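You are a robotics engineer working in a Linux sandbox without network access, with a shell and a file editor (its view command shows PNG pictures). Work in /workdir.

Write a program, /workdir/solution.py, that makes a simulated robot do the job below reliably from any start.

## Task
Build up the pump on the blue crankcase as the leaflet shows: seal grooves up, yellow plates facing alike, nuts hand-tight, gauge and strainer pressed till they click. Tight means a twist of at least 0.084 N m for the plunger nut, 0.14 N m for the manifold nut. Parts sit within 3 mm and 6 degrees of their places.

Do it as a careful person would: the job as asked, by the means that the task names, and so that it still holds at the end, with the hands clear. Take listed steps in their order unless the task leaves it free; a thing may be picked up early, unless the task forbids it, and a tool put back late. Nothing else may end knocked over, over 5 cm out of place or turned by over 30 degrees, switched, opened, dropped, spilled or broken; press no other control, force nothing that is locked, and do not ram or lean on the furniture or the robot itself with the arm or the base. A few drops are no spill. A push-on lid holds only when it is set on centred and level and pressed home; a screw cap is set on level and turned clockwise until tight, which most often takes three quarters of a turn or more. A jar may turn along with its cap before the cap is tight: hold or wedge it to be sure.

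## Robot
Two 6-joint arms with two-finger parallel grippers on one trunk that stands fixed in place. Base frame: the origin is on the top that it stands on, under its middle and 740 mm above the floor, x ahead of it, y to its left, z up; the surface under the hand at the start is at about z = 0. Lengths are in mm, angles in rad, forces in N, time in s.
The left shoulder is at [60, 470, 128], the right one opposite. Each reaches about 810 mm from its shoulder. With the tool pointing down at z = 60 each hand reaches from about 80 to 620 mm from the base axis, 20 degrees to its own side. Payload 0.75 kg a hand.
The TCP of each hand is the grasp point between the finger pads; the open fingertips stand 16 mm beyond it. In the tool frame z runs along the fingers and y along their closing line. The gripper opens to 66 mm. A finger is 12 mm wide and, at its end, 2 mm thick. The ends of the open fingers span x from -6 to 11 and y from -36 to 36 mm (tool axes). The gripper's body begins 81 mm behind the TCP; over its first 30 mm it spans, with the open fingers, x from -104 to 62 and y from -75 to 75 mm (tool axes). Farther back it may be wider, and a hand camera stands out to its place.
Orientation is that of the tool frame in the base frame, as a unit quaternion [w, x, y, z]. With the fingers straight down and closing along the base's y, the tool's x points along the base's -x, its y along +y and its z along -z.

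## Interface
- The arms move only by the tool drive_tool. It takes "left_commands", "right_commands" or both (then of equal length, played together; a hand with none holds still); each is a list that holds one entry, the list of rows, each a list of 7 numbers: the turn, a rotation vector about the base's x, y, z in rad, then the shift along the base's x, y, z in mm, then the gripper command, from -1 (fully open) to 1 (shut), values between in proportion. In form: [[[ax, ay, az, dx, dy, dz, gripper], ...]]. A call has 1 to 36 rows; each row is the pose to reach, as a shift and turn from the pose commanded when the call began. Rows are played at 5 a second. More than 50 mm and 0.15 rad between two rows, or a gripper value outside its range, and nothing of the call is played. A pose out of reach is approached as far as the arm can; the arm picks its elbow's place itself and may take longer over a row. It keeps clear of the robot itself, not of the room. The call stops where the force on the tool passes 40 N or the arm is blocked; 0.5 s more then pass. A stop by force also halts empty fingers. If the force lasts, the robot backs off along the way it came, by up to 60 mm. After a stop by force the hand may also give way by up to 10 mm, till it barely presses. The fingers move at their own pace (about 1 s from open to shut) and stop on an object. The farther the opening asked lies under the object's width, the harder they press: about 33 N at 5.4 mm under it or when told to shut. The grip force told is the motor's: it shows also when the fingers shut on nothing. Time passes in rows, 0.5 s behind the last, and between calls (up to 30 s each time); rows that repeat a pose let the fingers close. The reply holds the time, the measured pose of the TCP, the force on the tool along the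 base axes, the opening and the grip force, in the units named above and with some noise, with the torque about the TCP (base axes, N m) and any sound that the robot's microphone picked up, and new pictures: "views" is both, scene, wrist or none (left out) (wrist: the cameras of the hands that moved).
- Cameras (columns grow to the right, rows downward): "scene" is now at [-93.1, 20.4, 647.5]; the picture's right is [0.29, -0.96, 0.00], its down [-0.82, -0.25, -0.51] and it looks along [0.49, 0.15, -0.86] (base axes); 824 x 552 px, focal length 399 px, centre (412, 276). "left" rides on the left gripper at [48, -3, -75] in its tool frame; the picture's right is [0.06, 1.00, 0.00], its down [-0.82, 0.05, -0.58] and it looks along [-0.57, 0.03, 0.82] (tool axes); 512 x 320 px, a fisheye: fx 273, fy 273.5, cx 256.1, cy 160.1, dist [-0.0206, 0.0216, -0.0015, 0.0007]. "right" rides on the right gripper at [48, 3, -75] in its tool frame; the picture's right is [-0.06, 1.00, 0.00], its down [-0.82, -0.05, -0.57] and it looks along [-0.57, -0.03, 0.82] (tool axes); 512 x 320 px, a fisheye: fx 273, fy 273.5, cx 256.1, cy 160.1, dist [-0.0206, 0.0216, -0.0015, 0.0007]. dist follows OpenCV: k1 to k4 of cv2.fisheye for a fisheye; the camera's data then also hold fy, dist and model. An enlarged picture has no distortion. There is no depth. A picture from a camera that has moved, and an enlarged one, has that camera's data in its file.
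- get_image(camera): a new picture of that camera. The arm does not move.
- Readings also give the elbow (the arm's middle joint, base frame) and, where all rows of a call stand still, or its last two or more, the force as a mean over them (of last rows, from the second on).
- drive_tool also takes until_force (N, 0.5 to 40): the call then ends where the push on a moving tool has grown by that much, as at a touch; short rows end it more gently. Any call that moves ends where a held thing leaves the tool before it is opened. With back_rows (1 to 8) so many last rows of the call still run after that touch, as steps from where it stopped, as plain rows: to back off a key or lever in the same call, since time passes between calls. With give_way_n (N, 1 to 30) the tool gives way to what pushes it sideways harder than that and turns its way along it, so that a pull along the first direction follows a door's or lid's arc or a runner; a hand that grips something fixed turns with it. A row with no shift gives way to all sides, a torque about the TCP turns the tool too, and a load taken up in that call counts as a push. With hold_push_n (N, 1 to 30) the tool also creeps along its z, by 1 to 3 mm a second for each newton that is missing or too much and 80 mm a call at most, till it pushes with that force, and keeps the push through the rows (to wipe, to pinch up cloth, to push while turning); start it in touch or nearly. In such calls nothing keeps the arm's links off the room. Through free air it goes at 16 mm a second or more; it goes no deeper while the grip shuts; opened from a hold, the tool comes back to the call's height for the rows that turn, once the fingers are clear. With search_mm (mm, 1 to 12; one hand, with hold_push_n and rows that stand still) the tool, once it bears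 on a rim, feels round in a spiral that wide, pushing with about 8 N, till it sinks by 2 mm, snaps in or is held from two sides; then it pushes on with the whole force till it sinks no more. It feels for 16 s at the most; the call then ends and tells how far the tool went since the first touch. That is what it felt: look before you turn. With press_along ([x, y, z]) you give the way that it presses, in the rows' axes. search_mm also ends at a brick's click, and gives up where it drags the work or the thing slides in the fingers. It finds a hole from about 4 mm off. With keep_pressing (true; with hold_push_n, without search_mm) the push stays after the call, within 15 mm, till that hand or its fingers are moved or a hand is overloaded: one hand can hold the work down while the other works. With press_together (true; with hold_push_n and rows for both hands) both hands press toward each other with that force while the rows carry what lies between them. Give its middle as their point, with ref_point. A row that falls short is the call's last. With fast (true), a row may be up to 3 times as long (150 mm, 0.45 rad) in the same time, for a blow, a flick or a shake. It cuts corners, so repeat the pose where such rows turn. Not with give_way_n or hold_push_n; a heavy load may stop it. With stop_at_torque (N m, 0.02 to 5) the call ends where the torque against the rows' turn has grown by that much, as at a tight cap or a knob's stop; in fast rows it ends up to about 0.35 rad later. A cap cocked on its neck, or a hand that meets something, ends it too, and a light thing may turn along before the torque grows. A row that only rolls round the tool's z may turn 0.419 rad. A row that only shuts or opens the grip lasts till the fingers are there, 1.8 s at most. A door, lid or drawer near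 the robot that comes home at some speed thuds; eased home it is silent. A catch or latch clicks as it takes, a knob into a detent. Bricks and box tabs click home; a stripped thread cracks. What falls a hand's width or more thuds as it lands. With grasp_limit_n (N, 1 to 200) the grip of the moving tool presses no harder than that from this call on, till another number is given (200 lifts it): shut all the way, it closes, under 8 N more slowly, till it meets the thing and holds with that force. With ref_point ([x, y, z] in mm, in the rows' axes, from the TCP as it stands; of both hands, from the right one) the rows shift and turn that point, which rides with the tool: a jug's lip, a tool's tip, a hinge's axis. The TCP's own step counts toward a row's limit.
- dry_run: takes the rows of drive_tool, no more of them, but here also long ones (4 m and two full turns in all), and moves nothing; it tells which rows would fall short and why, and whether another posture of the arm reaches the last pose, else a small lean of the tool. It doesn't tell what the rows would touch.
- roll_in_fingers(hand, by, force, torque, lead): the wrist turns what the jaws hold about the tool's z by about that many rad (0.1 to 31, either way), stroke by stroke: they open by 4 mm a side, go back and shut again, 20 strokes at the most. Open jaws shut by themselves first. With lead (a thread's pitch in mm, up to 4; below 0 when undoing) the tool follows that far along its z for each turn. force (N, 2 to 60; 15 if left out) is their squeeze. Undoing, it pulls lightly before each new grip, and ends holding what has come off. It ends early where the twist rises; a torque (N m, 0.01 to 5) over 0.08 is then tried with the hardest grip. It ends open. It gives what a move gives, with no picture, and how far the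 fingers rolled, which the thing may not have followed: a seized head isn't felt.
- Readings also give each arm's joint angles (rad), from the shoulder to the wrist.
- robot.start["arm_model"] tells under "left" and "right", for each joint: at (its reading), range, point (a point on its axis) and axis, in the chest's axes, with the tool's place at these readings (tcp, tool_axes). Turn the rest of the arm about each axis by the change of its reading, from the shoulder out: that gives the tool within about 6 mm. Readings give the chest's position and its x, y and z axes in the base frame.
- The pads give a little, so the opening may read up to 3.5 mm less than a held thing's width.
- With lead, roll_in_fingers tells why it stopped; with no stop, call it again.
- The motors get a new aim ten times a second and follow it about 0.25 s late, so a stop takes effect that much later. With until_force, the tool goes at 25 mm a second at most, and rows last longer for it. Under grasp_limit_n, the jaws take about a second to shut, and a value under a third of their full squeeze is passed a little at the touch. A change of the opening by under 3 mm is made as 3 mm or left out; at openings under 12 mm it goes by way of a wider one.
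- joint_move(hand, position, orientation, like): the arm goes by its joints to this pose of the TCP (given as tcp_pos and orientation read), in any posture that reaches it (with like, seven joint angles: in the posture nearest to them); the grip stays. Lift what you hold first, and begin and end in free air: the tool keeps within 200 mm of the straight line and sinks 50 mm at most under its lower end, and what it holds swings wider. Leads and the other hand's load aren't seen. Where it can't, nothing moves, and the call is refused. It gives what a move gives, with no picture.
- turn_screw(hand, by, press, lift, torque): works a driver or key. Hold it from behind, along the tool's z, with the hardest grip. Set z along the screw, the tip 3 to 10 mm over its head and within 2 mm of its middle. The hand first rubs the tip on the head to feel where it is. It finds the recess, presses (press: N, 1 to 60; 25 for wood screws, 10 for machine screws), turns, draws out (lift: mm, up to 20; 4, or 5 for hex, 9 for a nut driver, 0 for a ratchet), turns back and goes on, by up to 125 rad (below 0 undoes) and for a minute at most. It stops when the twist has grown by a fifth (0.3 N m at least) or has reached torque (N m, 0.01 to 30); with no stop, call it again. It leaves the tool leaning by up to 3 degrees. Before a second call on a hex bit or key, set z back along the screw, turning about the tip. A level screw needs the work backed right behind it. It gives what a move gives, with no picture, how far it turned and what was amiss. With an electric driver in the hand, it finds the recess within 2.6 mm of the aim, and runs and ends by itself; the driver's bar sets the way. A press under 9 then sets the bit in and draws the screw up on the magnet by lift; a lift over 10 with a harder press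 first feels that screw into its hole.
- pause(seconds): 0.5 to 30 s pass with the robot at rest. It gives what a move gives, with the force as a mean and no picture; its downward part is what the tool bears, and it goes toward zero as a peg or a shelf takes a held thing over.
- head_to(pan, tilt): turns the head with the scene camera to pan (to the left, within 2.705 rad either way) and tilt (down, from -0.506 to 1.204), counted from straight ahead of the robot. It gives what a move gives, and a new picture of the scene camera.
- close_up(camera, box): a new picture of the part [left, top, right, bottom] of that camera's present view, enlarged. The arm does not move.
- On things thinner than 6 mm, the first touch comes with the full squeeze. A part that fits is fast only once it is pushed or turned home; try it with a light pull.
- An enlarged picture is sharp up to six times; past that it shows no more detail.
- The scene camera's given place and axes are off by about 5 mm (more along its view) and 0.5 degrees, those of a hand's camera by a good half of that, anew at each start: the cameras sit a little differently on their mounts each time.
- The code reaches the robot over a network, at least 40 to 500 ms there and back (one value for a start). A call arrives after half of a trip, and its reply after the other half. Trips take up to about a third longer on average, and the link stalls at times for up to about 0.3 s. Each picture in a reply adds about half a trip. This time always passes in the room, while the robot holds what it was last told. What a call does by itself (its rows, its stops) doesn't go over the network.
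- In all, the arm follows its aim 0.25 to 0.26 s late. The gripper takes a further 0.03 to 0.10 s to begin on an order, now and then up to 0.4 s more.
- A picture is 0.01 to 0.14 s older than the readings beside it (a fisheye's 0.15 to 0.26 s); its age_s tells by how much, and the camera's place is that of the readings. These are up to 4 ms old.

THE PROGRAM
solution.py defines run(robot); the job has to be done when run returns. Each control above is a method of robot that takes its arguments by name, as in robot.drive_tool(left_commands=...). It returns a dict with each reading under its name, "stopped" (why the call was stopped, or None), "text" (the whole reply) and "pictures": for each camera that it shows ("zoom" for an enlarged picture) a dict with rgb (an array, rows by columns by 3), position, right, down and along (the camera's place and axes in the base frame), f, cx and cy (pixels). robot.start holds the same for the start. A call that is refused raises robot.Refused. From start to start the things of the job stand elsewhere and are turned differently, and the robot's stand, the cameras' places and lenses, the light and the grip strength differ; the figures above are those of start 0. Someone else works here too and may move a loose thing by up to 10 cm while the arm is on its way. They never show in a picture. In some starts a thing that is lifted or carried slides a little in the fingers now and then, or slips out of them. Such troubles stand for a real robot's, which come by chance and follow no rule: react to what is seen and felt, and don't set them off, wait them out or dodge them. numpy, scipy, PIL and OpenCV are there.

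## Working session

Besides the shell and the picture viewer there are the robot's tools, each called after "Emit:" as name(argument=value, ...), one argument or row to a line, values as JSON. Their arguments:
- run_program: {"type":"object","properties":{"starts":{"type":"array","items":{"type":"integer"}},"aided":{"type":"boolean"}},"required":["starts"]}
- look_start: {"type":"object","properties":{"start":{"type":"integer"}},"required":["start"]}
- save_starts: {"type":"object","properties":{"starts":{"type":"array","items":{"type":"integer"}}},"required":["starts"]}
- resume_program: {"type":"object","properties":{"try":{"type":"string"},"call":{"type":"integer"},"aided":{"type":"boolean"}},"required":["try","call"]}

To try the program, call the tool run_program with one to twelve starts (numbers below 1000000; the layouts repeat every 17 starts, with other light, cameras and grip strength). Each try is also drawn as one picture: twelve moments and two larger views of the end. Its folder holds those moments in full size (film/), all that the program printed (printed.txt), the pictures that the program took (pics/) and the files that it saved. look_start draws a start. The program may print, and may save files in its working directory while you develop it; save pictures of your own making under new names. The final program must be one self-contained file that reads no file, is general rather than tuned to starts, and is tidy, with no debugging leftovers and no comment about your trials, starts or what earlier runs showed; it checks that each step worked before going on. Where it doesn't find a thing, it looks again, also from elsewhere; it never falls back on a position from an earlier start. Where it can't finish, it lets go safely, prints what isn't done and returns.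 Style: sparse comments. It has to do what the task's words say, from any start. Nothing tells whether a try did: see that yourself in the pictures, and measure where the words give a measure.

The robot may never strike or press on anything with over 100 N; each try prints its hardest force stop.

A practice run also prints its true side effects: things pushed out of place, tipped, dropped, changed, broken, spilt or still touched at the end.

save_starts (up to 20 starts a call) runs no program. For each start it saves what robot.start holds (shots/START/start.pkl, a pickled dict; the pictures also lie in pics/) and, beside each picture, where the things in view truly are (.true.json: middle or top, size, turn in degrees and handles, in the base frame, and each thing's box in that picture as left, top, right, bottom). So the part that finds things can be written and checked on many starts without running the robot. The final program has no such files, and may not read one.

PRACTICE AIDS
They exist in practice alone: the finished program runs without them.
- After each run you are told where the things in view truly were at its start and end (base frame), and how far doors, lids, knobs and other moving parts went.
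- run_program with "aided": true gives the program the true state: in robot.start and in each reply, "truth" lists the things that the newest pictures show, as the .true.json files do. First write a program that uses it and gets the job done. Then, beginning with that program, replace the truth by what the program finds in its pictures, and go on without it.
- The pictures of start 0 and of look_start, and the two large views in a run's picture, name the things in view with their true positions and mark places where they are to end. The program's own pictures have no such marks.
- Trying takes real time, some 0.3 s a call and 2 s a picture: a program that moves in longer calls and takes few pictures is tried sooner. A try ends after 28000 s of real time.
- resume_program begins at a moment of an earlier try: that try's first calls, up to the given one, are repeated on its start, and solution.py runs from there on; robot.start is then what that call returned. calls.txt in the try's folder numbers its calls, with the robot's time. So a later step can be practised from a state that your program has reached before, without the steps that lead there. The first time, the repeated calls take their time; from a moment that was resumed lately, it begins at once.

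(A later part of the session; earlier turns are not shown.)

View /workdir/tmp/o.png

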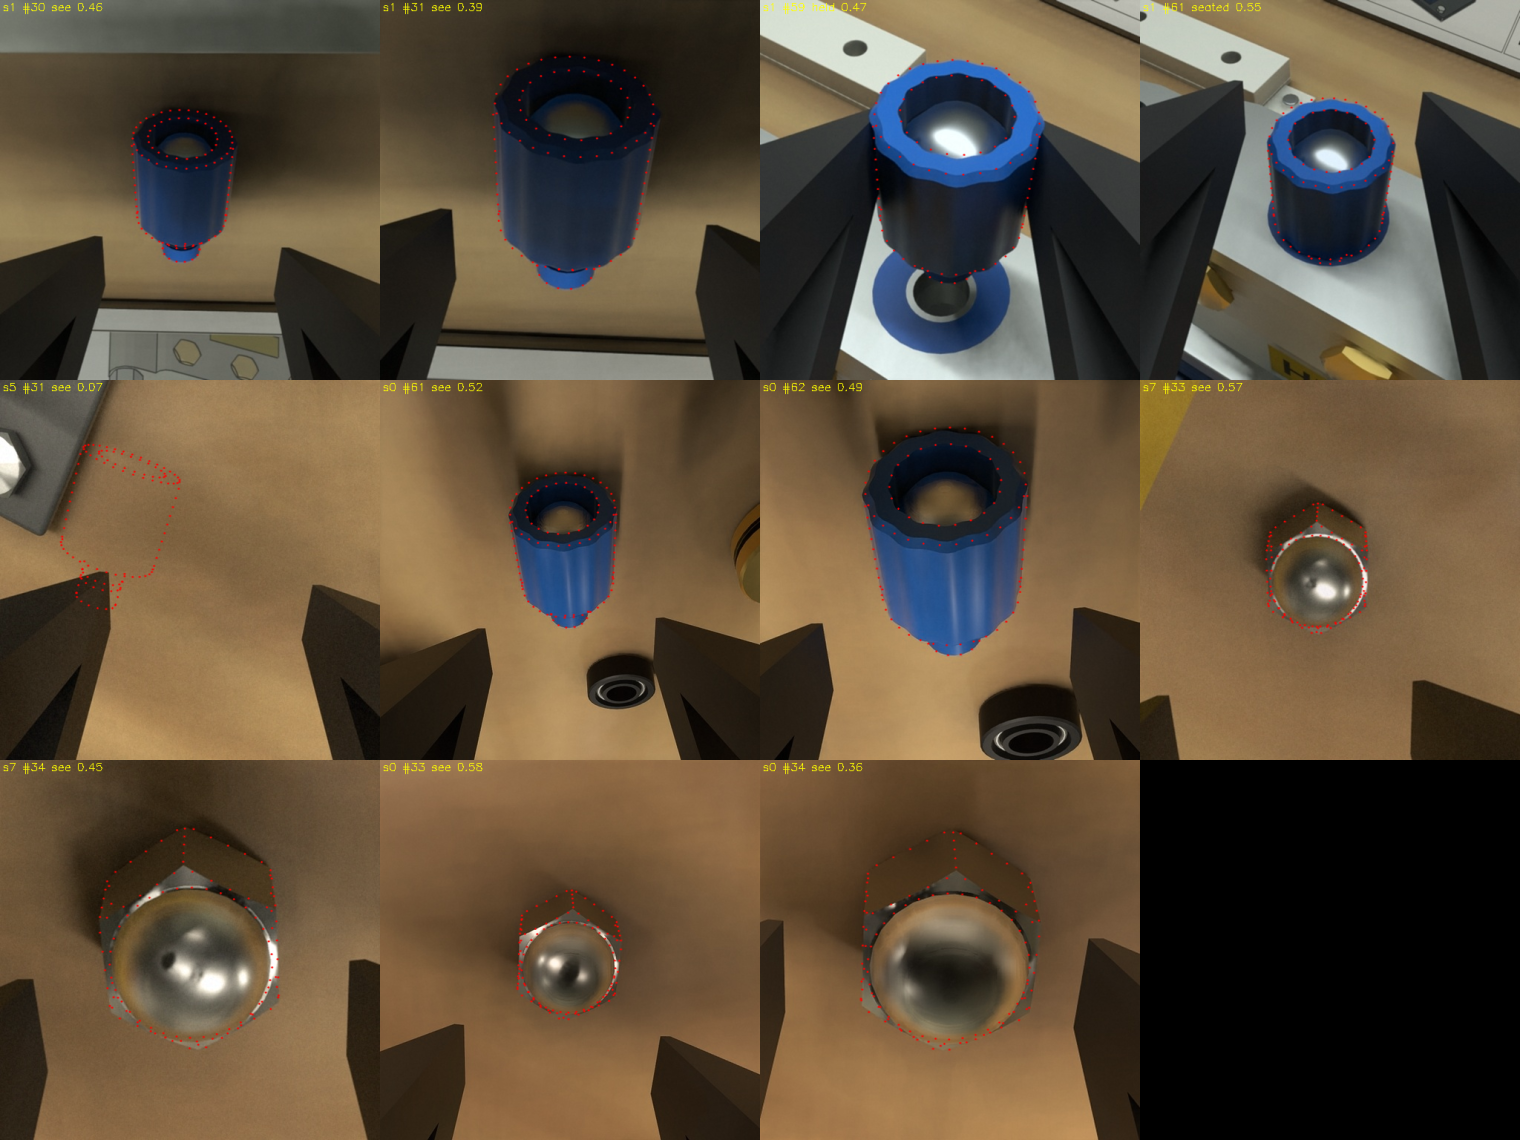

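```bash
cd /workdir; f() { cut -c1-220 runs/$1/say.txt | grep -v '^ *#' | grep -v "    lower" | grep -v "    settled"; }; f 031_start0 | sed -n '5,200p' | awk '!/stroke/ || (++n%2==0) || /tool/' | head -150
```

```text
PLAN pump manifold [461.33 -66.34  25.55] -> [165. -15.   0.] right lean -0.2 merit 14.287 t 114.9 [wall 77 cpu 16]
  see pump manifold [462.29 -67.17   1.75] moved [ 0.96 -0.86  2.21] 0.986
  see pump manifold [462.23 -67.18   1.83] moved [-0.06 -0.01  0.07] 0.983
  shut 37.8 33.3 [ 0.02 -1.28  0.13] 136.7
  held [-5.07 -0.12 46.13] change [ 0.12  0.48 -0.46 -0.41  0.3  -0.17] 0.98 37.8
  down [165.66 -13.37  -0.77] target [165. -15.   0.]
PLAN pump manifold [165.71 -13.71  25.23] -> 0 left lean 0 merit 17.356 t 166.3 [wall 107 cpu 18]
  see pump manifold [164.55 -12.05  -0.05] moved [-1.11  1.31  0.72] 0.971
  see pump manifold [164.47 -11.87  -0.6 ] moved [-0.08  0.19 -0.55] 0.987
  shut 37.8 33.1 [ 0.49 -0.22 -0.03] 191.2
  held [ 2.44  0.07 46.56] change [ 0.07 -0.6   0.47 -0.24  0.13  0.  ] 0.957 37.8
  pump [-0.64  0.48 -0.3   0.14  0.24  0.01] 0.951 222.578
  peck (0, 0, 0) -0.026 37.8 209.0
  home 1.235 37.8 221.8
    press 10 [1.9, -3.1, 10.9] [282.75 156.13 129.52] 0
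  pressed 1.015 37.8
  seated [ 0.08 -0.02  1.34] 0.901 207.21
DONE pump manifold 0 high 1.339 t 229.2 [wall 145 cpu 20]
PLAN manifold nut [380.1   12.65   9.74] -> -76.0 left lean 0 merit 12.27 t 229.2 [wall 146 cpu 20]
  see manifold nut [379.39  12.26   0.6 ] moved [-0.72 -0.39  0.51] 0.579
  see manifold nut [379.02  12.41   0.32] moved [-0.37  0.15 -0.29] 0.362
TROUBLE the manifold nut is not where it was 238.6 [wall 152 cpu 21]
SEARCH [378.83  14.55   0.  ] [('manifold nut', 264.0, -118.0, 1, np.float64(0.9)), ('manifold nut', 380.0, 13.0, 1, np.float64(0.86))] lacking 0 251.8
PLAN manifold nut [380.15  12.71   9.74] -> -76.0 left lean 0 merit 12.27 t 251.8 [wall 161 cpu 24]
  see manifold nut [379.26  12.15   0.07] moved [-0.88 -0.56 -0.02] 0.602
  see manifold nut [379.33  12.36   0.51] moved [0.06 0.21 0.45] 0.392
TROUBLE the manifold nut is not where it was 268.9 [wall 167 cpu 25]
SEARCH [377.28  11.89   0.  ] [('manifold nut', 264.0, -118.0, 1, np.float64(0.9)), ('manifold nut', 380.0, 13.0, 1, np.float64(0.88))] lacking 0 282.0
PLAN manifold nut [380.15  12.7    9.75] -> -76.0 left lean 0 merit 12.269 t 282.0 [wall 175 cpu 28]
  see manifold nut [379.18  12.26   0.28] moved [-0.97 -0.45  0.18] 0.598
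  see manifold nut [379.46  12.48   0.41] moved [0.28 0.22 0.13] 0.415
TROUBLE the manifold nut is not where it was 298.9 [wall 181 cpu 28]
SEARCH [377.19  11.61   0.  ] [('manifold nut', 264.0, -118.0, 1, np.float64(0.9)), ('manifold nut', 380.0, 13.0, 1, np.float64(0.86))] lacking 0 312.0
PLAN manifold nut [380.13  12.71   9.75] -> -76.0 left lean 0 merit 12.271 t 312.0 [wall 190 cpu 31]
  see manifold nut [379.65  12.29   1.14] moved [-0.49 -0.42  1.05] 0.558
  see manifold nut [379.53  12.42   0.43] moved [-0.12  0.13 -0.71] 0.457
  shut 18.2 24.7 [ 0.56  0.09 -0.36] 338.1
  held [ 2.58 -0.05 19.79] change [ 0.6  -0.06  0.08  0.12  0.64 -0.37] 0.581 18.2
  pump [-0.37 -0.15  0.29 -0.2  -0.16 -0.04] 0.986 167.57
  peck (0, 0, 0) -0.127 18.2 359.1
  first turn 3.142 at -4.207 pull 2.343 18.5 [-6.4, 12.6, -17.5]
  range -4.271 1.129 left 10.675
  stroke 1 0.0 -3.14 left 9.42 None 18.2 [ 1.02  1.08 -0.76] 401.0
  stroke 3 0.0 -3.14 left 8.17 None 18.2 [-0.88 -0.29  0.12] 435.4
  seated [ 0.04 -0.6   4.6 ] 0.691 78.071
  PROBE left 8.174 seen 4.595
  stroke 5 0.0 -3.14 left 6.92 None 18.2 [-0.11  0.35 -0.38] 469.5
  stroke 7 0.0 -3.14 left 5.67 None 18.2 [-1.06 -0.05  0.56] 500.7
  seated [ 0.16 -0.26  1.54] 0.665 75.172
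  PROBE left 5.049 seen 1.536
  stroke 9 0.0 -3.14 left 4.42 None 18.2 [-1.34 -0.44  0.48] 534.8
  STOPPED 249 drive_tool stopped in row 22 (left hand): the held thing left the tool; the commanded pose is now the measured one
  stroke 11 0.0 -3.14 left 3.17  measured one 0.0 [ -8.01 -16.04  -0.71] 564.8
  stroke 12 0.25 -0.88 left 2.95 left the tool 19.6 [ 6.39 -1.42 -0.15] 579.1
  stroke 13 0.42 0.06 left 2.88 left the tool 20.7 [-2.53 -0.76  0.81] 587.9
  seated [ 0.01 -0.56 -0.01] 0.679 81.431
DONE manifold nut -76.0 high -0.01 t 591.5 [wall 370 cpu 36]
PLAN manifold nut [ 264.12 -117.93    9.72] -> [165. -15.   0.] right lean 0 merit 17.6 t 591.5 [wall 372 cpu 37]
  see manifold nut [ 265.42 -119.09    1.09] moved [ 1.3  -1.17  1.02] 0.7
  see manifold nut [ 264.46 -118.59    1.62] moved [-0.96  0.5   0.53] 0.523
  shut 18.2 25.3 [ 1.93 -0.86  0.75] 614.7
  held [ 1.77 -0.07 19.92] change [ 0.88 -0.06 -1.03  0.08 -0.1   0.08] 0.509 18.2
  down [165.79 -14.22  -0.74] target [165. -15.   0.]
PLAN manifold nut [165.72 -14.33   8.91] -> 76.0 left lean 0 merit 16.6 t 630.8 [wall 391 cpu 39]
  see manifold nut [165.25 -12.82  -0.45] moved [-0.54  1.4   0.29] 0.626
  see manifold nut [165.04 -13.    -0.46] moved [-0.21 -0.18 -0.01] 0.431
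  shut 18.2 25.6 [ 0.32 -0.16  1.23] 652.1
  held [ 2.88  0.03 18.27] change [ 0.21  0.04  1.58 -0.03  0.55 -0.39] 0.576 18.2
  pump [ 0.42 -0.39  0.85 -0.18 -0.06 -0.04] 0.989 252.265
  peck (0, 0, 0) -0.982 18.2 664.1
  first turn 3.142 at -3.885 pull 4.918 18.5 [-4.4, 5.8, -17.6]
  held [ 3.04 -0.   21.75] change [-0.13 -0.04 -3.48 -0.02 -0.72  0.2 ] 0.498 18.2
  peck (0, 0, 0) 0.55 18.2 682.9
  STOPPED 313 drive_tool stopped in row 4 (left hand): the held thing left the tool; the commanded pose is now the measured one
  first turn 3.142 at -1.635 pull 12.098 0.0 [0.6, -2.1, -1.2]
TROUBLE the manifold nut is not in the hand 698.6 [wall 425 cpu 42]
  seated [ 0.03 -0.43  7.27] 0.789 89.935
  range -4.266 1.134 left 7.267
  stroke 1 0.01 -3.14 left 6.01 None 18.2 [0.07 0.61 0.52] 727.9
  stroke 3 0.01 -3.14 left 4.76 None 18.2 [0.37 0.78 0.93] 756.2
  seated [-0.09 -0.33  4.97] 0.672 73.881
  PROBE left 4.764 seen 4.969
  stroke 5 0.01 -3.14 left 3.51 None 18.2 [-0.61 -0.22  1.24] 789.6
  stroke 7 0.01 -3.14 left 2.26 None 18.2 [0.56 0.87 0.39] 819.9
  seated [-0.66 -0.49  1.56] 0.681 76.931
  PROBE left 1.639 seen 1.557
  stroke 9 0.01 -3.14 left 1.01 None 18.2 [0.33 0.55 0.22] 848.6
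  stroke 11 0.01 -1.04 left 0.18 left the tool 20.4 [-5.1   1.61  0.19] 882.4
  stroke 12 0.26 -0.12 left 0.11 left the tool 20.7 [ 0.76  1.15 -0.58] 889.4
  stroke 13 0.13 -0.96 left -0.11 left the tool 19.6 [ 6.44 -0.43 -0.08] 898.0
  seated [ 0.07 -0.53  1.03] 0.69 80.008
DONE manifold nut 76.0 high 1.031 t 901.3 [wall 564 cpu 45]
PLAN strainer [137.58 139.58  11.12] -> 21 right lean -1.05 merit 15.348 t 901.3 [wall 564 cpu 46]
  see strainer [138.6 154.4  11. ] moved [ 0.85 -1.92 -0.12] 0.525
  see strainer [139.16 154.48  10.73] moved [ 0.57  0.08 -0.27] 0.489
  shut 20.4 32.9 [ 1.4  -0.04 -0.88] 926.8
  held [-16.89   0.22  26.32] change [-0.53  0.21 -1.18 -0.14 -1.97  0.  ] 0.439 20.4
  pump [ 0.17  0.53  0.21  0.38 -0.23 -0.07] 0.961 74.0
  peck (0, 0, 0) 0.505 20.4 947.2
  home 0.438 20.4 953.0
  TEXT 430 drive_tool ['heard: snap']
    press 15 [0.0, 2.7, 23.0] [271.43 167.68 145.69] 0
  pressed -3.207 20.2
    press 24 [0.2, 9.8, 39.1] [271.1  167.44 142.14] 0
  pressed -6.216 20.2
  STOPPED 434 drive_tool stopped in row 12 (right hand): the force on the tool passed its limit at 44 N (the readings are from after the stop); the commanded pose is now the measured one
    press 32 [0.0, -2.9, -1.5] [270.92 167.53 142.46] 0
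  pressed -6.194 20.2
  seated [-0.19 -0.04  0.02] 0.449 40.863
  before tamp 2.186 16.2
    press 22 [-0.1, 1.2, 34.0] [269.54 168.3  162.9 ] 0
  after tamp 0.076 16.2
  before tamp 0.369 16.2
  STOPPED 466 drive_tool stopped in row 13 (right hand): the force on the tool passed its limit at 43 N (the readings are from after the stop); the commanded pose is now the measured one
    press 32 [-0.6, -2.2, 0.6] [272.01 162.33 164.23] 0
  after tamp 0.504 16.2
  seated [-0.33 -0.24  0.17] 0.51 46.93
DONE strainer 21 high 0.166 t 1003.4 [wall 642 cpu 48]
PLAN gauge [198.1  193.24  22.58] -> -21 left lean 0 merit 14.782 t 1003.4 [wall 642 cpu 48]
  see gauge [200.75 194.28  -0.6 ] moved [ 2.65  1.04 -0.68] 0.937
  see gauge [201.18 194.38  -0.92] moved [ 0.44  0.1  -0.32] 0.911
  shut 39.2 33.0 [ 0.12 -0.19 -0.34] 1038.3
  held [ 3.11 -0.12 49.12] change [ 1.03 -0.11 -0.89  0.07 -0.47 -0.  ] 0.915 39.2
  pump [ 0.41  0.01  0.13  0.19 -0.27 -0.1 ] 0.937 90.896
  peck (0, 0, 0) 0.465 39.2 1059.4
  home 0.053 39.2 1066.1
  TEXT 498 drive_tool ['heard: snap']
    press 15 [1.0, -2.2, 21.8] [283.58 139.41 169.9 ] 0
  pressed -1.473 39.2
    press 24 [2.3, -3.3, 29.2] [283.71 139.41 161.44] 0
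  pressed -10.181 38.9
  STOPPED 502 drive_tool stopped in row 15 (left hand): the force on the tool passed its limit at 40 N (the readings are from after the stop); the commanded pose is now the measured one
    press 32 [-1.0, 1.7, -3.4] [283.82 139.2  150.57] 0
  pressed -20.64 38.9
  seated [-0.53 -0.71 -1.32] 0.933 82.091
  before tamp -2.217 26.0
    press 22 [-0.9, 2.3, 35.9] [284.52 140.3  180.05] 0
  after tamp -3.229 25.8
  before tamp -3.297 26.0
  STOPPED 522 drive_tool stopped in row 13 (left hand): the force on the tool passed its limit at 45 N (the readings are from after the stop); the commanded pose is now the measured one
    press 32 [-1.1, 1.1, -0.8] [284.35 139.89 179.77] 0
  after tamp -3.277 26.0
  seated [-0.41 -0.69 -0.74] 0.96 81.636
DONE gauge -21 high -0.735 t 1104.9 [wall 701 cpu 51]
END calls 527 [wall 703 cpu 51] MB 145
```

```bash
cd /workdir; f() { cut -c1-220 runs/$1/say.txt | grep -v '^ *#' | grep -v "    lower" | grep -v "    settled"; }; f 031_start5 | sed -n '5,24p'; echo; f 031_start7 | sed -n '14,95p'
```

```text
PLAN pump manifold [ 49.8  155.65  26.32] -> 0 left lean 0 merit 17.088 t 128.7 [wall 74 cpu 15]
  see pump manifold [ 48.31 154.45   1.61] moved [-1.5  -1.19  1.29] 0.976
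  see pump manifold [ 48.31 154.62   1.62] moved [-0.    0.17  0.01] 0.974
  shut 38.0 32.1 [ 0.17 -0.94  0.75] 146.1
  held [ 1.6  -0.08 46.38] change [ 0.08  0.68 -0.15  0.51 -0.09 -0.18] 0.962 38.0
  pump [ 0.45 -0.07 -0.16  0.05 -0.2  -0.05] 0.968 150.074
  peck (0, 0, 0) -1.252 38.0 174.6
  home 0.482 38.0 186.6
    press 10 [5.5, -6.7, 7.8] [275.7  249.88 128.64] 0
  pressed 0.567 38.0
  seated [-0.25  0.14  0.57] 0.926 208.437
DONE pump manifold 0 high 0.567 t 194.5 [wall 116 cpu 17]
PLAN strainer [316.06 396.14  10.88] -> [148.25   0.    11.  ] left lean -1.57 merit 16.2 t 194.5 [wall 123 cpu 23]
  see strainer [333.29 379.66  11.06] moved [  2.13 -23.73   0.17] 0.067
TROUBLE the strainer is not where it was 208.8 [wall 128 cpu 23]
SEARCH [309.83 396.04   0.  ] [('strainer', 388.0, 469.0, 0, np.float64(0.66))] lacking 0 217.1
TROUBLE no strainer can be gripped 217.1 [wall 214 cpu 94]
TROUBLE no strainer can be gripped 217.1 [wall 290 cpu 164]
TROUBLE no strainer can be gripped 217.1 [wall 360 cpu 232]
TROUBLE no strainer can be gripped 217.1 [wall 436 cpu 307]

  pump [-0.44 -0.27 -0.11  0.03 -0.06  0.06] 0.956 138.549
  peck (0, 0, 0) -0.64 37.8 228.5
  home 20.984 37.8 236.3
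    press 10 [12.1, 27.3, 2.8] [266.99  99.56 140.4 ] 0
  pressed 9.048 37.8
  seated [ 0.19 -0.13  1.01] 0.927 209.476
DONE pump manifold 0 high 1.012 t 244.8 [wall 133 cpu 19]
PLAN manifold nut [ 191.59 -234.65    9.6 ] -> -76.0 right lean 0 merit 11.28 t 244.8 [wall 135 cpu 20]
  see manifold nut [ 192.91 -236.59   -0.22] moved [ 1.32 -1.94 -0.17] 0.573
  see manifold nut [ 192.36 -237.23    0.34] moved [-0.54 -0.64  0.56] 0.447
  shut 18.2 25.7 [ 1.06 -0.4  -0.19] 267.6
  TEXT 108 drive_tool ['right hand out of reach, approached as far as the arm can: row 36 (row 36: the arm is stretched; short by 4.0 mm and 0.017 rad)']
  held [ 2.57 -0.15 19.92] change [ 0.06 -0.15 -0.35 -0.09  0.54  0.37] 0.578 18.2
  pump [ 0.56 -0.09  0.41 -0.03 -0.22  0.03] 0.988 209.361
  STOPPED 114 drive_tool stopped in row 2 (right hand): the force on the tool passed its limit at 40 N (the readings are from after the stop); the commanded pose is now the measured one
    NOT settled 3 [  4.86  14.93  10.22  39.25 -11.45  -4.89]
  peck (0, 0, 0) -7.397 18.2 288.1
  STOPPED 115 drive_tool stopped in row 3 (right hand): the force on the tool passed its limit at 40 N (the readings are from after the stop); the commanded pose is now the measured one
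  first turn 3.142 at -6.652 pull 7.038 18.2 [-7.0, -18.2, -6.4]
  STOPPED 117 drive_tool stopped in row 5 (right hand): the force on the tool passed its limit at 40 N (the readings are from after the stop); the commanded pose is now the measured one
  held [ 2.4  -0.11 20.55] change [ 0.18  0.05 -0.63  0.65 -0.1  -0.25] 0.58 18.2
  STOPPED 121 drive_tool stopped in row 1 (right hand): the held thing left the tool; the commanded pose is now the measured one
    NOT settled 2 [  4.51  10.75   3.15  53.14 -29.14   2.66]
  peck (0, 0, 0) 11.282 0.0 302.8
TROUBLE the manifold nut is not in the hand 302.8 [wall 166 cpu 22]
  seated [ 0.02 -0.17  7.72] 0.655 75.954
  range -4.27 1.13 left 7.722
  stroke 0 -0.03 -3.14 left 7.1 None 18.2 [ 2.9  -1.77 -6.19] 322.9
  TEXT 135 drive_tool ['heard: thud']
  STOPPED 141 drive_tool stopped in row 19 (right hand): the held thing left the tool; the commanded pose is now the measured one
  stroke 1 0.0 -3.14 left 6.48  measured one 0.0 [ 1.57 -0.2  -2.56] 342.1
  stroke 2 0.25 -3.14 left 5.8 None 7.3 [ 1.01 -0.19 -1.33] 368.4
TROUBLE the manifold nut could not be turned 368.4 [wall 190 cpu 23]
  TEXT 156 drive_tool ['right hand out of reach, approached as far as the arm can: row 1 (row 1: the arm is stretched; short by 9.0 mm and 0.017 rad)']
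  seated [-0.12 -0.14  2.3 ] 0.108 11.789
SEARCH [269.46  27.87   0.  ] [('manifold nut', 489.0, -170.0, 1, np.float64(0.79)), ('manifold nut', 385.0, 172.0, 1, np.float64(0.74))] lacking 0 379.2
PLAN manifold nut [ 489.3  -169.9     9.66] -> -76.0 right lean 0 merit 10.573 t 379.2 [wall 203 cpu 29]
  see manifold nut [ 489.89 -170.31    3.36] moved [ 0.59 -0.42  3.35] 0.637
  see manifold nut [ 489.9  -170.19    3.64] moved [0.   0.12 0.28] 0.507
  shut 18.2 26.0 [-0.27  0.79 -0.71] 412.3
  held [ 3.34  0.   21.31] change [-0.98 -0.01 -1.13  0.21  0.89  0.12] 0.574 18.2
  pump [ 0.21 -0.61  0.64 -0.03 -0.08  0.05] 0.96 149.718
  peck (0, 0, 0) -1.886 18.2 431.2
  TEXT 185 drive_tool ['right hand out of reach, approached as far as the arm can: row 1 (row 1: the arm is stretched; short by 7.0 mm and 0.017 rad)']
  first turn 3.142 at 0.701 pull 0.329 18.2 [-3.8, -7.1, 0.5]
  range -4.271 1.129 left 10.675
  stroke 0 0.02 -3.14 left 10.05 None 0.0 [  3.08  -0.92 -11.06] 460.6
TROUBLE the manifold nut could not be turned 460.6 [wall 240 cpu 31]
  TEXT 193 drive_tool ['right hand out of reach, approached as far as the arm can: row 1 (row 1: the arm is stretched; short by 5.0 mm and 0.017 rad)']
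  seated [-0.04 -0.03  0.98] 0.097 9.83
SEARCH [267.54  28.28   0.  ] [('manifold nut', 385.0, 172.0, 1, np.float64(0.74)), ('manifold nut', 142.0, 198.0, 0, np.float64(0.7))] lacking 0 471.4
PLAN manifold nut [384.9  171.91   9.63] -> 76.0 left lean 0 merit 9.0 t 471.4 [wall 251 cpu 35]
  see manifold nut [386.65 175.13  -0.  ] moved [1.75 3.22 0.02] 0.408
TROUBLE the manifold nut is not where it was 488.8 [wall 255 cpu 35]
SEARCH [382.54 178.47   0.  ] [('manifold nut', 385.0, 172.0, 1, np.float64(0.71)), ('manifold nut', 142.0, 198.0, 0, np.float64(0.7))] lacking 0 503.4
PLAN manifold nut [384.67 172.12   9.63] -> 76.0 left lean 0 merit 9.0 t 503.4 [wall 265 cpu 39]
  see manifold nut [386.37 175.     0.76] moved [1.7  2.88 0.79] 0.444
  see manifold nut [387.61 175.38  -0.12] moved [ 1.24  0.38 -0.89] 0.289
TROUBLE the manifold nut is not where it was 524.8 [wall 272 cpu 40]
SEARCH [385.27 178.48   0.  ] [('manifold nut', 142.0, 198.0, 0, np.float64(0.7)), ('manifold nut', 385.0, 172.0, 1, np.float64(0.7))] lacking 0 540.4
PLAN manifold nut [384.71 172.17   9.62] -> 76.0 left lean 0 merit 9.0 t 540.4 [wall 283 cpu 43]
  see manifold nut [386.52 175.07   0.76] moved [1.81 2.9  0.79] 0.43
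  see manifold nut [386.76 174.74   1.47] moved [ 0.24 -0.34  0.71] 0.314
TROUBLE the manifold nut is not where it was 562.2 [wall 291 cpu 44]
SEARCH [385.93 178.95   0.  ] [('manifold nut', 142.0, 198.0, 0, np.float64(0.7)), ('manifold nut', 347.0, 285.0, 1, np.float64(0.67))] lacking 0 577.7
PLAN manifold nut [346.76 284.59   9.68] -> 76.0 left lean 0 merit 9.0 t 577.7 [wall 301 cpu 47]
  see manifold nut [345.41 288.33   0.19] moved [-1.35  3.74  0.16] 0.459
  see manifold nut [343.21 285.83   2.16] moved [-2.2  -2.49  1.97] 0.347
TROUBLE the manifold nut is not where it was 595.0 [wall 307 cpu 48]
SEARCH [347.7  288.08   0.  ] [('manifold nut', 346.0, 284.0, 1, np.float64(0.71)), ('manifold nut', 142.0, 198.0, 0, np.float64(0.7))] lacking 0 604.5
PLAN manifold nut [345.99 283.5    9.7 ] -> 76.0 left lean 0 merit 9.0 t 604.5 [wall 316 cpu 51]
  see manifold nut [346.76 284.54   3.5 ] moved [0.77 1.04 3.45] 0.469
  see manifold nut [346.72 285.04   3.28] moved [-0.05  0.5  -0.22] 0.333
TROUBLE the manifold nut is not where it was 623.2 [wall 323 cpu 52]
SEARCH [347.97 289.05   0.  ] [('manifold nut', 142.0, 198.0, 0, np.float64(0.7)), ('manifold nut', 346.0, 284.0, 1, np.float64(0.66))] lacking 0 637.2
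PLAN manifold nut [346.24 284.32   9.67] -> 76.0 left lean 0 merit 9.0 t 637.2 [wall 332 cpu 55]
  see manifold nut [344.63 287.31   0.65] moved [-1.61  2.99  0.62] 0.455
  see manifold nut [346.52 287.32   0.56] moved [ 1.89  0.01 -0.09] 0.332
TROUBLE the manifold nut is not where it was 658.0 [wall 340 cpu 56]
SEARCH [345.18 284.04   0.  ] [('manifold nut', 142.0, 198.0, 0, np.float64(0.7)), ('manifold nut', 345.0, 284.0, 1, np.float64(0.67))] lacking 0 667.5
PLAN manifold nut [344.72 283.67   9.59] -> 76.0 left lean 0 merit 9.0 t 667.5 [wall 348 cpu 59]
  see manifold nut [343.9  286.69   0.01] moved [-0.81  3.02  0.07] 0.466
```

```bash
cd /workdir; f() { cut -c1-200 runs/$1/say.txt | grep -v '^ *#' | grep -v "    lower" | grep -v "    settled"; }; f 031_start2 | sed -n '5,200p' | awk '!/stroke/ || (++n%4==0) || /tool/' ; echo; echo; f 031_start3 | sed -n '5,200p' | awk '!/stroke/ || (++n%4==0) || /tool/'
```

```text
PLAN ceramic plunger [434.78  72.73  15.06] -> -42.0 left lean 0.4 merit 12.54 t 122.7 [wall 77 cpu 16]
  see ceramic plunger [434.2   72.56  -0.13] moved [-0.58 -0.16 -0.19] 0.69
  see ceramic plunger [434.03  72.83  -0.22] moved [-0.17  0.26 -0.08] 0.649
  shut 15.1 19.6 [-0.89 -1.4  -0.19] 140.2
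  held [11.09 -0.19 30.26] change [ 0.38 -0.19  0.2  -0.85  0.07 -0.  ] 0.63 15.1
  pump [ 0.63 -0.12 -0.25  0.04 -0.2  -0.05] 0.948 144.035
  peck (0, 0, 0) 0.346 15.1 157.5
  home 0.372 15.1 177.5
  seated [0.31 0.14 0.66] 0.734 57.259
DONE ceramic plunger -42.0 high 0.659 t 182.1 [wall 108 cpu 18]
PLAN plunger nut [154.81  79.22   6.32] -> -42.0 right lean 0 merit 11.011 t 182.1 [wall 108 cpu 19]
  see plunger nut [155.34  79.12   1.1 ] moved [ 0.53 -0.11  1.08] 0.668
  see plunger nut [155.08  79.24   1.07] moved [-0.26  0.12 -0.04] 0.605
  shut 12.2 22.5 [ 0.12 -0.54 -0.64] 211.6
  held [ 3.3   0.01 19.79] change [ 0.24  0.   -0.59  0.19  1.38 -0.04] 0.617 12.2
  pump [ 0.2  -0.01  0.02  0.    0.04  0.03] 0.993 185.623
  peck (0, 0, 0) -0.07 12.2 224.7
  STOPPED 117 drive_tool stopped in row 4 (right hand): the held thing left the tool; the commanded pose is now the measured one
  first turn 2.04 at 0.024 pull 13.092 0.0 [-0.1, -1.2, -0.7]
TROUBLE the plunger nut is not in the hand 236.0 [wall 133 cpu 21]
  seated [-0.02  0.11  7.  ] 0.624 76.736
  range -2.099 0.001 left 7.003
  stroke 3 -0.0 -2.1 left 5.52 None 12.4 [0.17 1.01 1.49] 282.4
  seated [ 0.02 -0.04  6.36] 0.75 89.27
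  PROBE left 5.517 seen 6.357
  stroke 7 -0.0 -2.1 left 3.85 None 12.2 [-0.32  0.66  0.61] 320.9
  seated [ 0.25 -0.02  4.39] 0.719 86.23
  PROBE left 3.434 seen 4.388
  stroke 11 -0.0 -2.1 left 2.18 None 12.2 [ 1.18  1.6  -0.25] 360.5
  seated [ 0.25 -0.11  2.08] 0.763 90.752
  PROBE left 1.35 seen 2.075
  stroke 15 -0.0 -2.1 left 0.52 None 12.2 [ 0.12  0.82 -0.72] 399.2
  stroke 17 -0.0 -1.05 left -0.11 left the tool 13.1 [-0.07  0.37 -0.03] 424.3
  stroke 18 -0.8 -1.12 left -0.17 left the tool 13.3 [ 0.06 -0.67  0.06] 430.7
  seated [-0.18  0.01  0.72] 0.703 85.051
  PROBE left -0.173 seen 0.725
  stroke 19 -0.87 -1.18 left -0.23 left the tool 13.7 [-0.07 -1.16  0.36] 435.6
  seated [-0.18 -0.25  1.1 ] 0.73 89.047
DONE plunger nut -42.0 high 1.095 t 438.8 [wall 232 cpu 24]
PLAN seal housing [ 152.46 -123.85    5.96] -> -42.0 right lean 0 merit 16.6 t 438.8 [wall 232 cpu 25]
  see seal housing [ 152.61 -123.94    0.08] moved [ 0.15 -0.1   0.11] 0.899
  see seal housing [ 152.56 -124.25   -0.11] moved [-0.05 -0.31 -0.19] 0.823
  shut 26.8 17.7 [-0.68  0.11  0.09] 457.2
  held [ 3.78 -0.09 19.53] change [ 0.17 -0.09 -0.11 -0.02  0.03  0.  ] 0.894 26.8
  pump [ 0.02 -0.12 -0.11  0.    0.08  0.05] 0.987 196.511
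  peck (0, 0, 0) 0.134 26.6 477.6
  home -0.417 26.6 494.2
  seated [0.68 0.52 0.29] 0.888 116.328
DONE seal housing -42.0 high 0.288 t 498.9 [wall 266 cpu 27]
PLAN water seal [383.38  68.27   4.65] -> -42.0 left lean 0.4 merit 12.6 t 498.9 [wall 267 cpu 28]
  see water seal [383.    68.08  -0.39] moved [-0.39 -0.2  -0.39] 0.805
  see water seal [383.07  68.58  -0.07] moved [0.07 0.51 0.32] 0.746
  shut 18.7 2.5 [-0.41 -1.04 -0.08] 524.2
  held [ 4.73 -0.01 20.22] change [ 0.8  -0.01  0.26  0.16  2.07  0.04] 0.631 18.7
  pump [ 0.18  0.1   0.24 -0.01 -0.1   0.02] 0.95 113.058
  peck (0, 0, 0) 0.482 23.6 539.5
  home -0.478 23.6 556.1
  before tamp -0.153 19.8
    press 12 [3.7, -5.3, 20.1] [277.23 -35.64 122.17] 0
  after tamp 0.52 18.7
  seated [0.14 0.1  0.65] 0.799 85.505
DONE water seal -42.0 high 0.654 t 580.2 [wall 319 cpu 30]
END calls 290 [wall 321 cpu 30] MB 142


PLAN oil seal [123.28 -47.28   4.5 ] -> 0.0 left lean 0 merit 17.072 t 136.6 [wall 72 cpu 13]
  see oil seal [122.6  -47.01   0.1 ] moved [-0.68  0.27  0.1 ] 0.902
  see oil seal [122.56 -46.9   -0.05] moved [-0.04  0.11 -0.15] 0.784
  shut 21.8 8.3 [ 0.58 -0.78  1.8 ] 155.7
  held [ 3.18  0.05 17.43] change [-0.37  0.04  1.3   0.55  4.76  0.13] 0.59 21.8
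  pump [-0.12  0.06 -0.23 -0.06  0.05  0.01] 0.985 216.76
  peck (0, 0, 0) -0.273 22.1 175.6
  home 8.875 23.0 181.6
  before tamp 0.77 18.2
    press 12 [0.4, -2.5, 22.1] [278.57  43.62  98.38] 0
  after tamp 0.831 18.2
  seated [-0.02 -0.37  0.89] 0.788 68.562
DONE oil seal 0.0 high 0.888 t 204.8 [wall 106 cpu 15]
PLAN ceramic plunger [171.7  -63.73  14.96] -> 0.0 left lean 0.2 merit 14.8 t 204.8 [wall 107 cpu 16]
  see ceramic plunger [170.74 -63.76   0.41] moved [-0.95 -0.03  0.44] 0.825
  see ceramic plunger [170.94 -63.52   0.54] moved [0.19 0.24 0.14] 0.802
  shut 15.0 19.4 [-0.13 -0.67  0.41] 221.3
  held [ 6.24 -0.02 31.24] change [ 1.26 -0.01  0.18  0.06 -0.14  0.  ] 0.815 15.0
  pump [-0.29 -0.57  0.31 -0.09  0.21 -0.01] 0.96 336.096
  peck (0, 0, 0) -3.987 15.0 237.9
  home 0.194 15.0 248.4
  seated [-0.15 -0.48 -0.  ] 0.807 64.561
DONE ceramic plunger 0.0 high -0.002 t 253.0 [wall 135 cpu 18]
PLAN plunger nut [372.4  233.13   6.35] -> 0.0 left lean 0 merit 15.6 t 253.0 [wall 136 cpu 19]
  see plunger nut [371.45 232.7   -1.74] moved [-0.95 -0.43 -1.79] 0.634
  see plunger nut [371.62 232.46  -1.  ] moved [ 0.17 -0.24  0.74] 0.51
  shut 12.2 23.8 [ 0.03 -0.28 -0.24] 274.2
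  held [ 3.54  0.04 17.64] change [-0.9   0.04  0.96  0.05  1.29 -0.18] 0.701 12.2
  pump [-0.25 -0.07 -0.12  0.01 -0.   -0.03] 0.983 226.081
  peck (0, 0, 0) 0.255 12.2 296.8
  first turn 3.142 at -0.346 pull 3.969 12.5 [-4.8, 9.6, -16.3]
  range -4.27 1.13 left 6.775
  stroke 3 0.0 -3.14 left 4.27 None 12.5 [ 0.38 -0.49  0.97] 376.1
  seated [-0.01 -0.02  5.33] 0.799 96.701
  PROBE left 4.273 seen 5.331
  stroke 7 0.0 -3.14 left 1.77 None 12.2 [ 1.81  0.64 -0.36] 443.0
  seated [-0.06  0.08  2.46] 0.84 100.816
  PROBE left 1.148 seen 2.457
  stroke 11 0.0 -0.35 left -0.17 left the tool 13.4 [-0.41  0.03 -0.42] 514.4
  stroke 12 -0.1 -0.44 left -0.24 left the tool 13.8 [0.76 0.08 0.36] 520.3
  stroke 13 -0.19 -0.56 left -0.31 left the tool 13.8 [ 1.48 -0.23  0.06] 524.9
  seated [0.   0.05 1.05] 0.788 96.082
DONE plunger nut 0.0 high 1.048 t 528.3 [wall 267 cpu 23]
PLAN seal housing [199.01 193.79   5.96] -> 0.0 left lean 0 merit 16.6 t 528.3 [wall 268 cpu 24]
  see seal housing [199.18 193.24  -0.01] moved [ 0.17 -0.55  0.03] 0.874
  see seal housing [198.84 193.19   0.05] moved [-0.33 -0.04  0.06] 0.93
  shut 26.9 19.2 [-0.26 -0.6  -0.73] 543.4
  held [ 3.57  0.09 20.2 ] change [ 0.05  0.09  0.07 -0.09 -0.06  0.  ] 0.884 26.9
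  pump [-0.11  0.03  0.01  0.02 -0.05  0.03] 0.971 168.894
  peck (0, 0, 0) 0.349 26.9 569.7
  home -0.17 26.9 582.0
  seated [ 0.04 -0.5   0.33] 0.88 114.398
DONE seal housing 0.0 high 0.334 t 587.0 [wall 301 cpu 26]
PLAN water seal [447.99  95.7    4.62] -> 0.0 left lean 0 merit 13.734 t 587.0 [wall 302 cpu 26]
  see water seal [447.94  95.97   0.8 ] moved [-0.05  0.27  0.83] 0.884
  see water seal [447.99  96.14   0.78] moved [ 0.05  0.17 -0.02] 0.709
  shut 17.0 4.1 [ 0.38 -0.8   0.92] 609.6
TROUBLE the water seal is not in the hand 609.6 [wall 313 cpu 27]
PLAN water seal [  95.1  -181.52    4.64] -> 0.0 right lean 0.4 merit 12.6 t 612.7 [wall 315 cpu 29]
  see water seal [  89.91 -179.15    0.69] moved [-5.19  2.37  0.7 ] 0.819
  see water seal [  90.63 -178.56    0.51] moved [ 0.72  0.59 -0.18] 0.451
  shut 17.6 3.9 [ 0.77  0.33 -0.34] 643.0
  held [ 7.13 -0.16 19.59] change [-1.69 -0.16 -0.21 -0.46  2.78 -0.04] 0.715 17.6
  pump [ 0.51  0.13 -0.2   0.05 -0.18  0.03] 0.989 167.078
  peck (0, 0, 0) 0.234 23.0 664.2
  home -0.298 23.7 674.5
  before tamp 0.396 18.6
    press 12 [3.0, 7.8, 21.5] [277.38  43.69 121.28] 0
  after tamp 0.417 18.6
  seated [ 0.17 -0.74  1.23] 0.904 97.611
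DONE water seal 0.0 high 1.23 t 693.6 [wall 363 cpu 31]
END calls 353 [wall 365 cpu 31] MB 143
```

```bash
cd /workdir; f() { cut -c1-200 runs/$1/say.txt | grep -v '^ *#' | grep -v "    lower" | grep -v "    settled"; }; f 031_start6 | sed -n '5,300p' | awk '!/stroke/ || (++n%4==0) || /tool/' | sed -n '28,140p'; sed -n '107,109p;114,116p' runs/031_start7/calls.txt | cut -c1-600
```

```text
  held [ 3.28 -0.02 19.58] change [-0.37 -0.02 -0.57 -0.19 -0.05  0.  ] 0.894 26.5
  pump [ 0.01  0.35 -0.11  0.13  0.05 -0.  ] 0.985 146.73
  peck (0, 0, 0) -1.54 26.5 358.2
  home -0.552 26.5 370.3
  seated [ 0.25 -0.5   0.09] 0.951 122.637
DONE seal housing 42.0 high 0.091 t 376.1 [wall 186 cpu 26]
PLAN water seal [ 266.75 -235.52    4.62] -> 42.0 right lean 0 merit 14.52 t 376.1 [wall 188 cpu 27]
  see water seal [ 265.59 -235.47    0.99] moved [-1.17  0.05  1.02] 0.8
  see water seal [ 265.87 -235.18    0.46] moved [ 0.28  0.29 -0.53] 0.328
TROUBLE the water seal is not where it was 390.2 [wall 194 cpu 28]
PLAN water seal [170.69 -57.57   4.62] -> 42.0 right lean 0 merit 14.52 t 393.9 [wall 199 cpu 29]
  see water seal [170.35 -57.09   0.48] moved [-0.34  0.49  0.51] 0.647
  see water seal [170.22 -57.18   0.24] moved [-0.14 -0.09 -0.25] 0.416
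TROUBLE the water seal is not where it was 410.2 [wall 207 cpu 31]
PLAN water seal [362.37  -7.81   4.6 ] -> 42.0 right lean -0.2 merit 10.571 t 413.9 [wall 210 cpu 32]
  see water seal [361.39  -7.54   0.89] moved [-0.98  0.27  0.95] 0.968
  see water seal [361.08  -7.56   0.78] moved [-0.31 -0.02 -0.11] 0.87
  shut 16.8 4.4 [1.56 1.54 2.08] 442.2
TROUBLE the water seal is not in the hand 442.2 [wall 223 cpu 35]
SEARCH [361.79 -10.43   0.  ] [('water seal', 267.0, -236.0, 1, np.float64(0.89))] lacking 0 453.4
PLAN water seal [ 266.76 -235.52    4.62] -> 42.0 right lean 0 merit 14.52 t 453.4 [wall 231 cpu 37]
  see water seal [ 265.63 -235.34    1.03] moved [-1.14  0.19  1.06] 0.827
  see water seal [ 265.37 -235.43    1.16] moved [-0.25 -0.09  0.12] 0.761
  shut 16.8 5.7 [0.68 0.38 0.2 ] 473.2
TROUBLE the water seal is not in the hand 473.2 [wall 238 cpu 38]
SEARCH [ 267.96 -235.41    0.  ] [('water seal', 266.0, -237.0, 1, np.float64(0.9))] lacking 0 482.5
PLAN water seal [ 266.09 -236.54    4.64] -> 42.0 right lean 0 merit 14.52 t 482.5 [wall 245 cpu 39]
  see water seal [ 264.65 -236.37    1.23] moved [-1.44  0.17  1.23] 0.851
  see water seal [ 265.11 -236.21    0.77] moved [ 0.46  0.16 -0.46] 0.745
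  shut 17.0 4.5 [ 0.36  0.25 -0.46] 504.1
TROUBLE the water seal is not in the hand 504.1 [wall 253 cpu 40]
SEARCH [ 268.02 -236.05    0.  ] [('water seal', 265.0, -237.0, 1, np.float64(0.89))] lacking 0 513.4
PLAN water seal [ 264.96 -237.16    4.6 ] -> 42.0 right lean 0 merit 14.52 t 513.4 [wall 260 cpu 42]
  see water seal [ 263.77 -237.03    0.62] moved [-1.19  0.13  0.66] 0.796
  see water seal [ 264.   -236.81    0.47] moved [ 0.22  0.22 -0.15] 0.204
TROUBLE the water seal is not where it was 525.1 [wall 265 cpu 42]
SEARCH [ 267.96 -238.5     0.  ] [('water seal', 265.0, -237.0, 1, np.float64(0.9))] lacking 0 534.9
PLAN water seal [ 264.96 -237.17    4.59] -> 42.0 right lean 0 merit 14.52 t 534.9 [wall 271 cpu 44]
  see water seal [ 263.69 -236.87    1.21] moved [-1.27  0.29  1.28] 0.876
  see water seal [ 263.71 -236.71    1.43] moved [0.01 0.17 0.22] 0.781
  shut 17.2 4.2 [ 0.22 -0.99  0.09] 554.6
  held [ 6.7   0.13 14.66] change [-4.52  0.12  3.43  0.06  1.23  0.13] 0.48 17.2
  pump [-0.03 -0.13 -0.   -0.06 -0.02  0.04] 0.983 113.061
  peck (0, 0, 0) 1.162 23.1 579.4
  home 10.602 23.1 585.0
  before tamp 15.398 18.3
    press 12 [-2.3, -5.1, 17.3] [274.41 -13.27 134.17] 0
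  after tamp 15.319 18.7
  before tamp 0.008 18.7
  STOPPED 296 drive_tool stopped in row 11 (right hand): the force on the tool passed its limit at 40 N (the readings are from after the stop); the commanded pose is now the measured one
    press 22 [4.1, 7.7, 5.1] [274.72 -13.89 119.34] 0
  after tamp 0.085 18.3
  seated [ 0.22  0.1  -0.18] 0.493 58.139
DONE water seal 42.0 high 0.085 t 633.5 [wall 328 cpu 46]
PLAN plunger nut [364.77 116.22   6.38] -> 42.0 left lean 0 merit 11.266 t 633.5 [wall 328 cpu 46]
  see plunger nut [363.19 116.42   1.04] moved [-1.58  0.2   0.96] 0.637
  see plunger nut [363.37 116.64   0.39] moved [ 0.18  0.22 -0.65] 0.56
  shut 12.4 23.9 [-0.44 -0.9   0.51] 659.6
  held [ 3.96 -0.02 17.98] change [-0.47 -0.02  0.76  0.05  1.31 -0.2 ] 0.628 12.4
  pump [ 0.05 -0.13  0.11 -0.07 -0.06  0.01] 0.947 173.392
  peck (0, 0, 0) -0.01 12.4 670.6
  first turn 2.1 at 0.166 pull 0.447 12.6 [-8.5, 19.5, -14.7]
  range -2.091 0.009 left 6.982
  stroke 3 0.01 -2.09 left 5.32 None 12.4 [-0.67 -0.7   0.7 ] 731.7
  seated [-0.14 -0.01  5.59] 0.689 81.951
  PROBE left 5.316 seen 5.593
  stroke 7 0.01 -2.09 left 3.65 None 12.4 [ 0.17 -0.35  1.48] 780.4
  seated [-0.24 -0.03  3.72] 0.669 80.919
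  PROBE left 3.233 seen 3.72
  stroke 11 0.01 -2.09 left 1.98 None 12.4 [ 0.28 -0.35 -0.27] 823.6
  seated [-0.22  0.01  1.72] 0.635 75.605
  PROBE left 1.149 seen 1.724
  stroke 15 0.01 -2.09 left 0.32 None 12.4 [ 0.33 -0.41  0.35] 877.6
  stroke 16 0.01 -2.09 left -0.1 left the tool 13.2 [ 0.65 -0.24 -1.1 ] 895.4
  stroke 17 -0.79 -1.12 left -0.17 left the tool 13.4 [-0.09 -2.26  0.09] 905.0
  stroke 18 -0.87 -1.17 left -0.23 left the tool 13.4 [ 0.34 -0.12 -1.27] 911.5
  seated [-0.19  0.09  0.47] 0.742 90.507
DONE plunger nut 42.0 high 0.472 t 915.0 [wall 455 cpu 51]
END calls 403 [wall 457 cpu 51] MB 147
107 269.3 s drive_tool
108 278.2 s drive_tool
109 278.6 s close_up
114 288.1 s drive_tool
115 289.6 s drive_tool
116 291.4 s drive_tool
```

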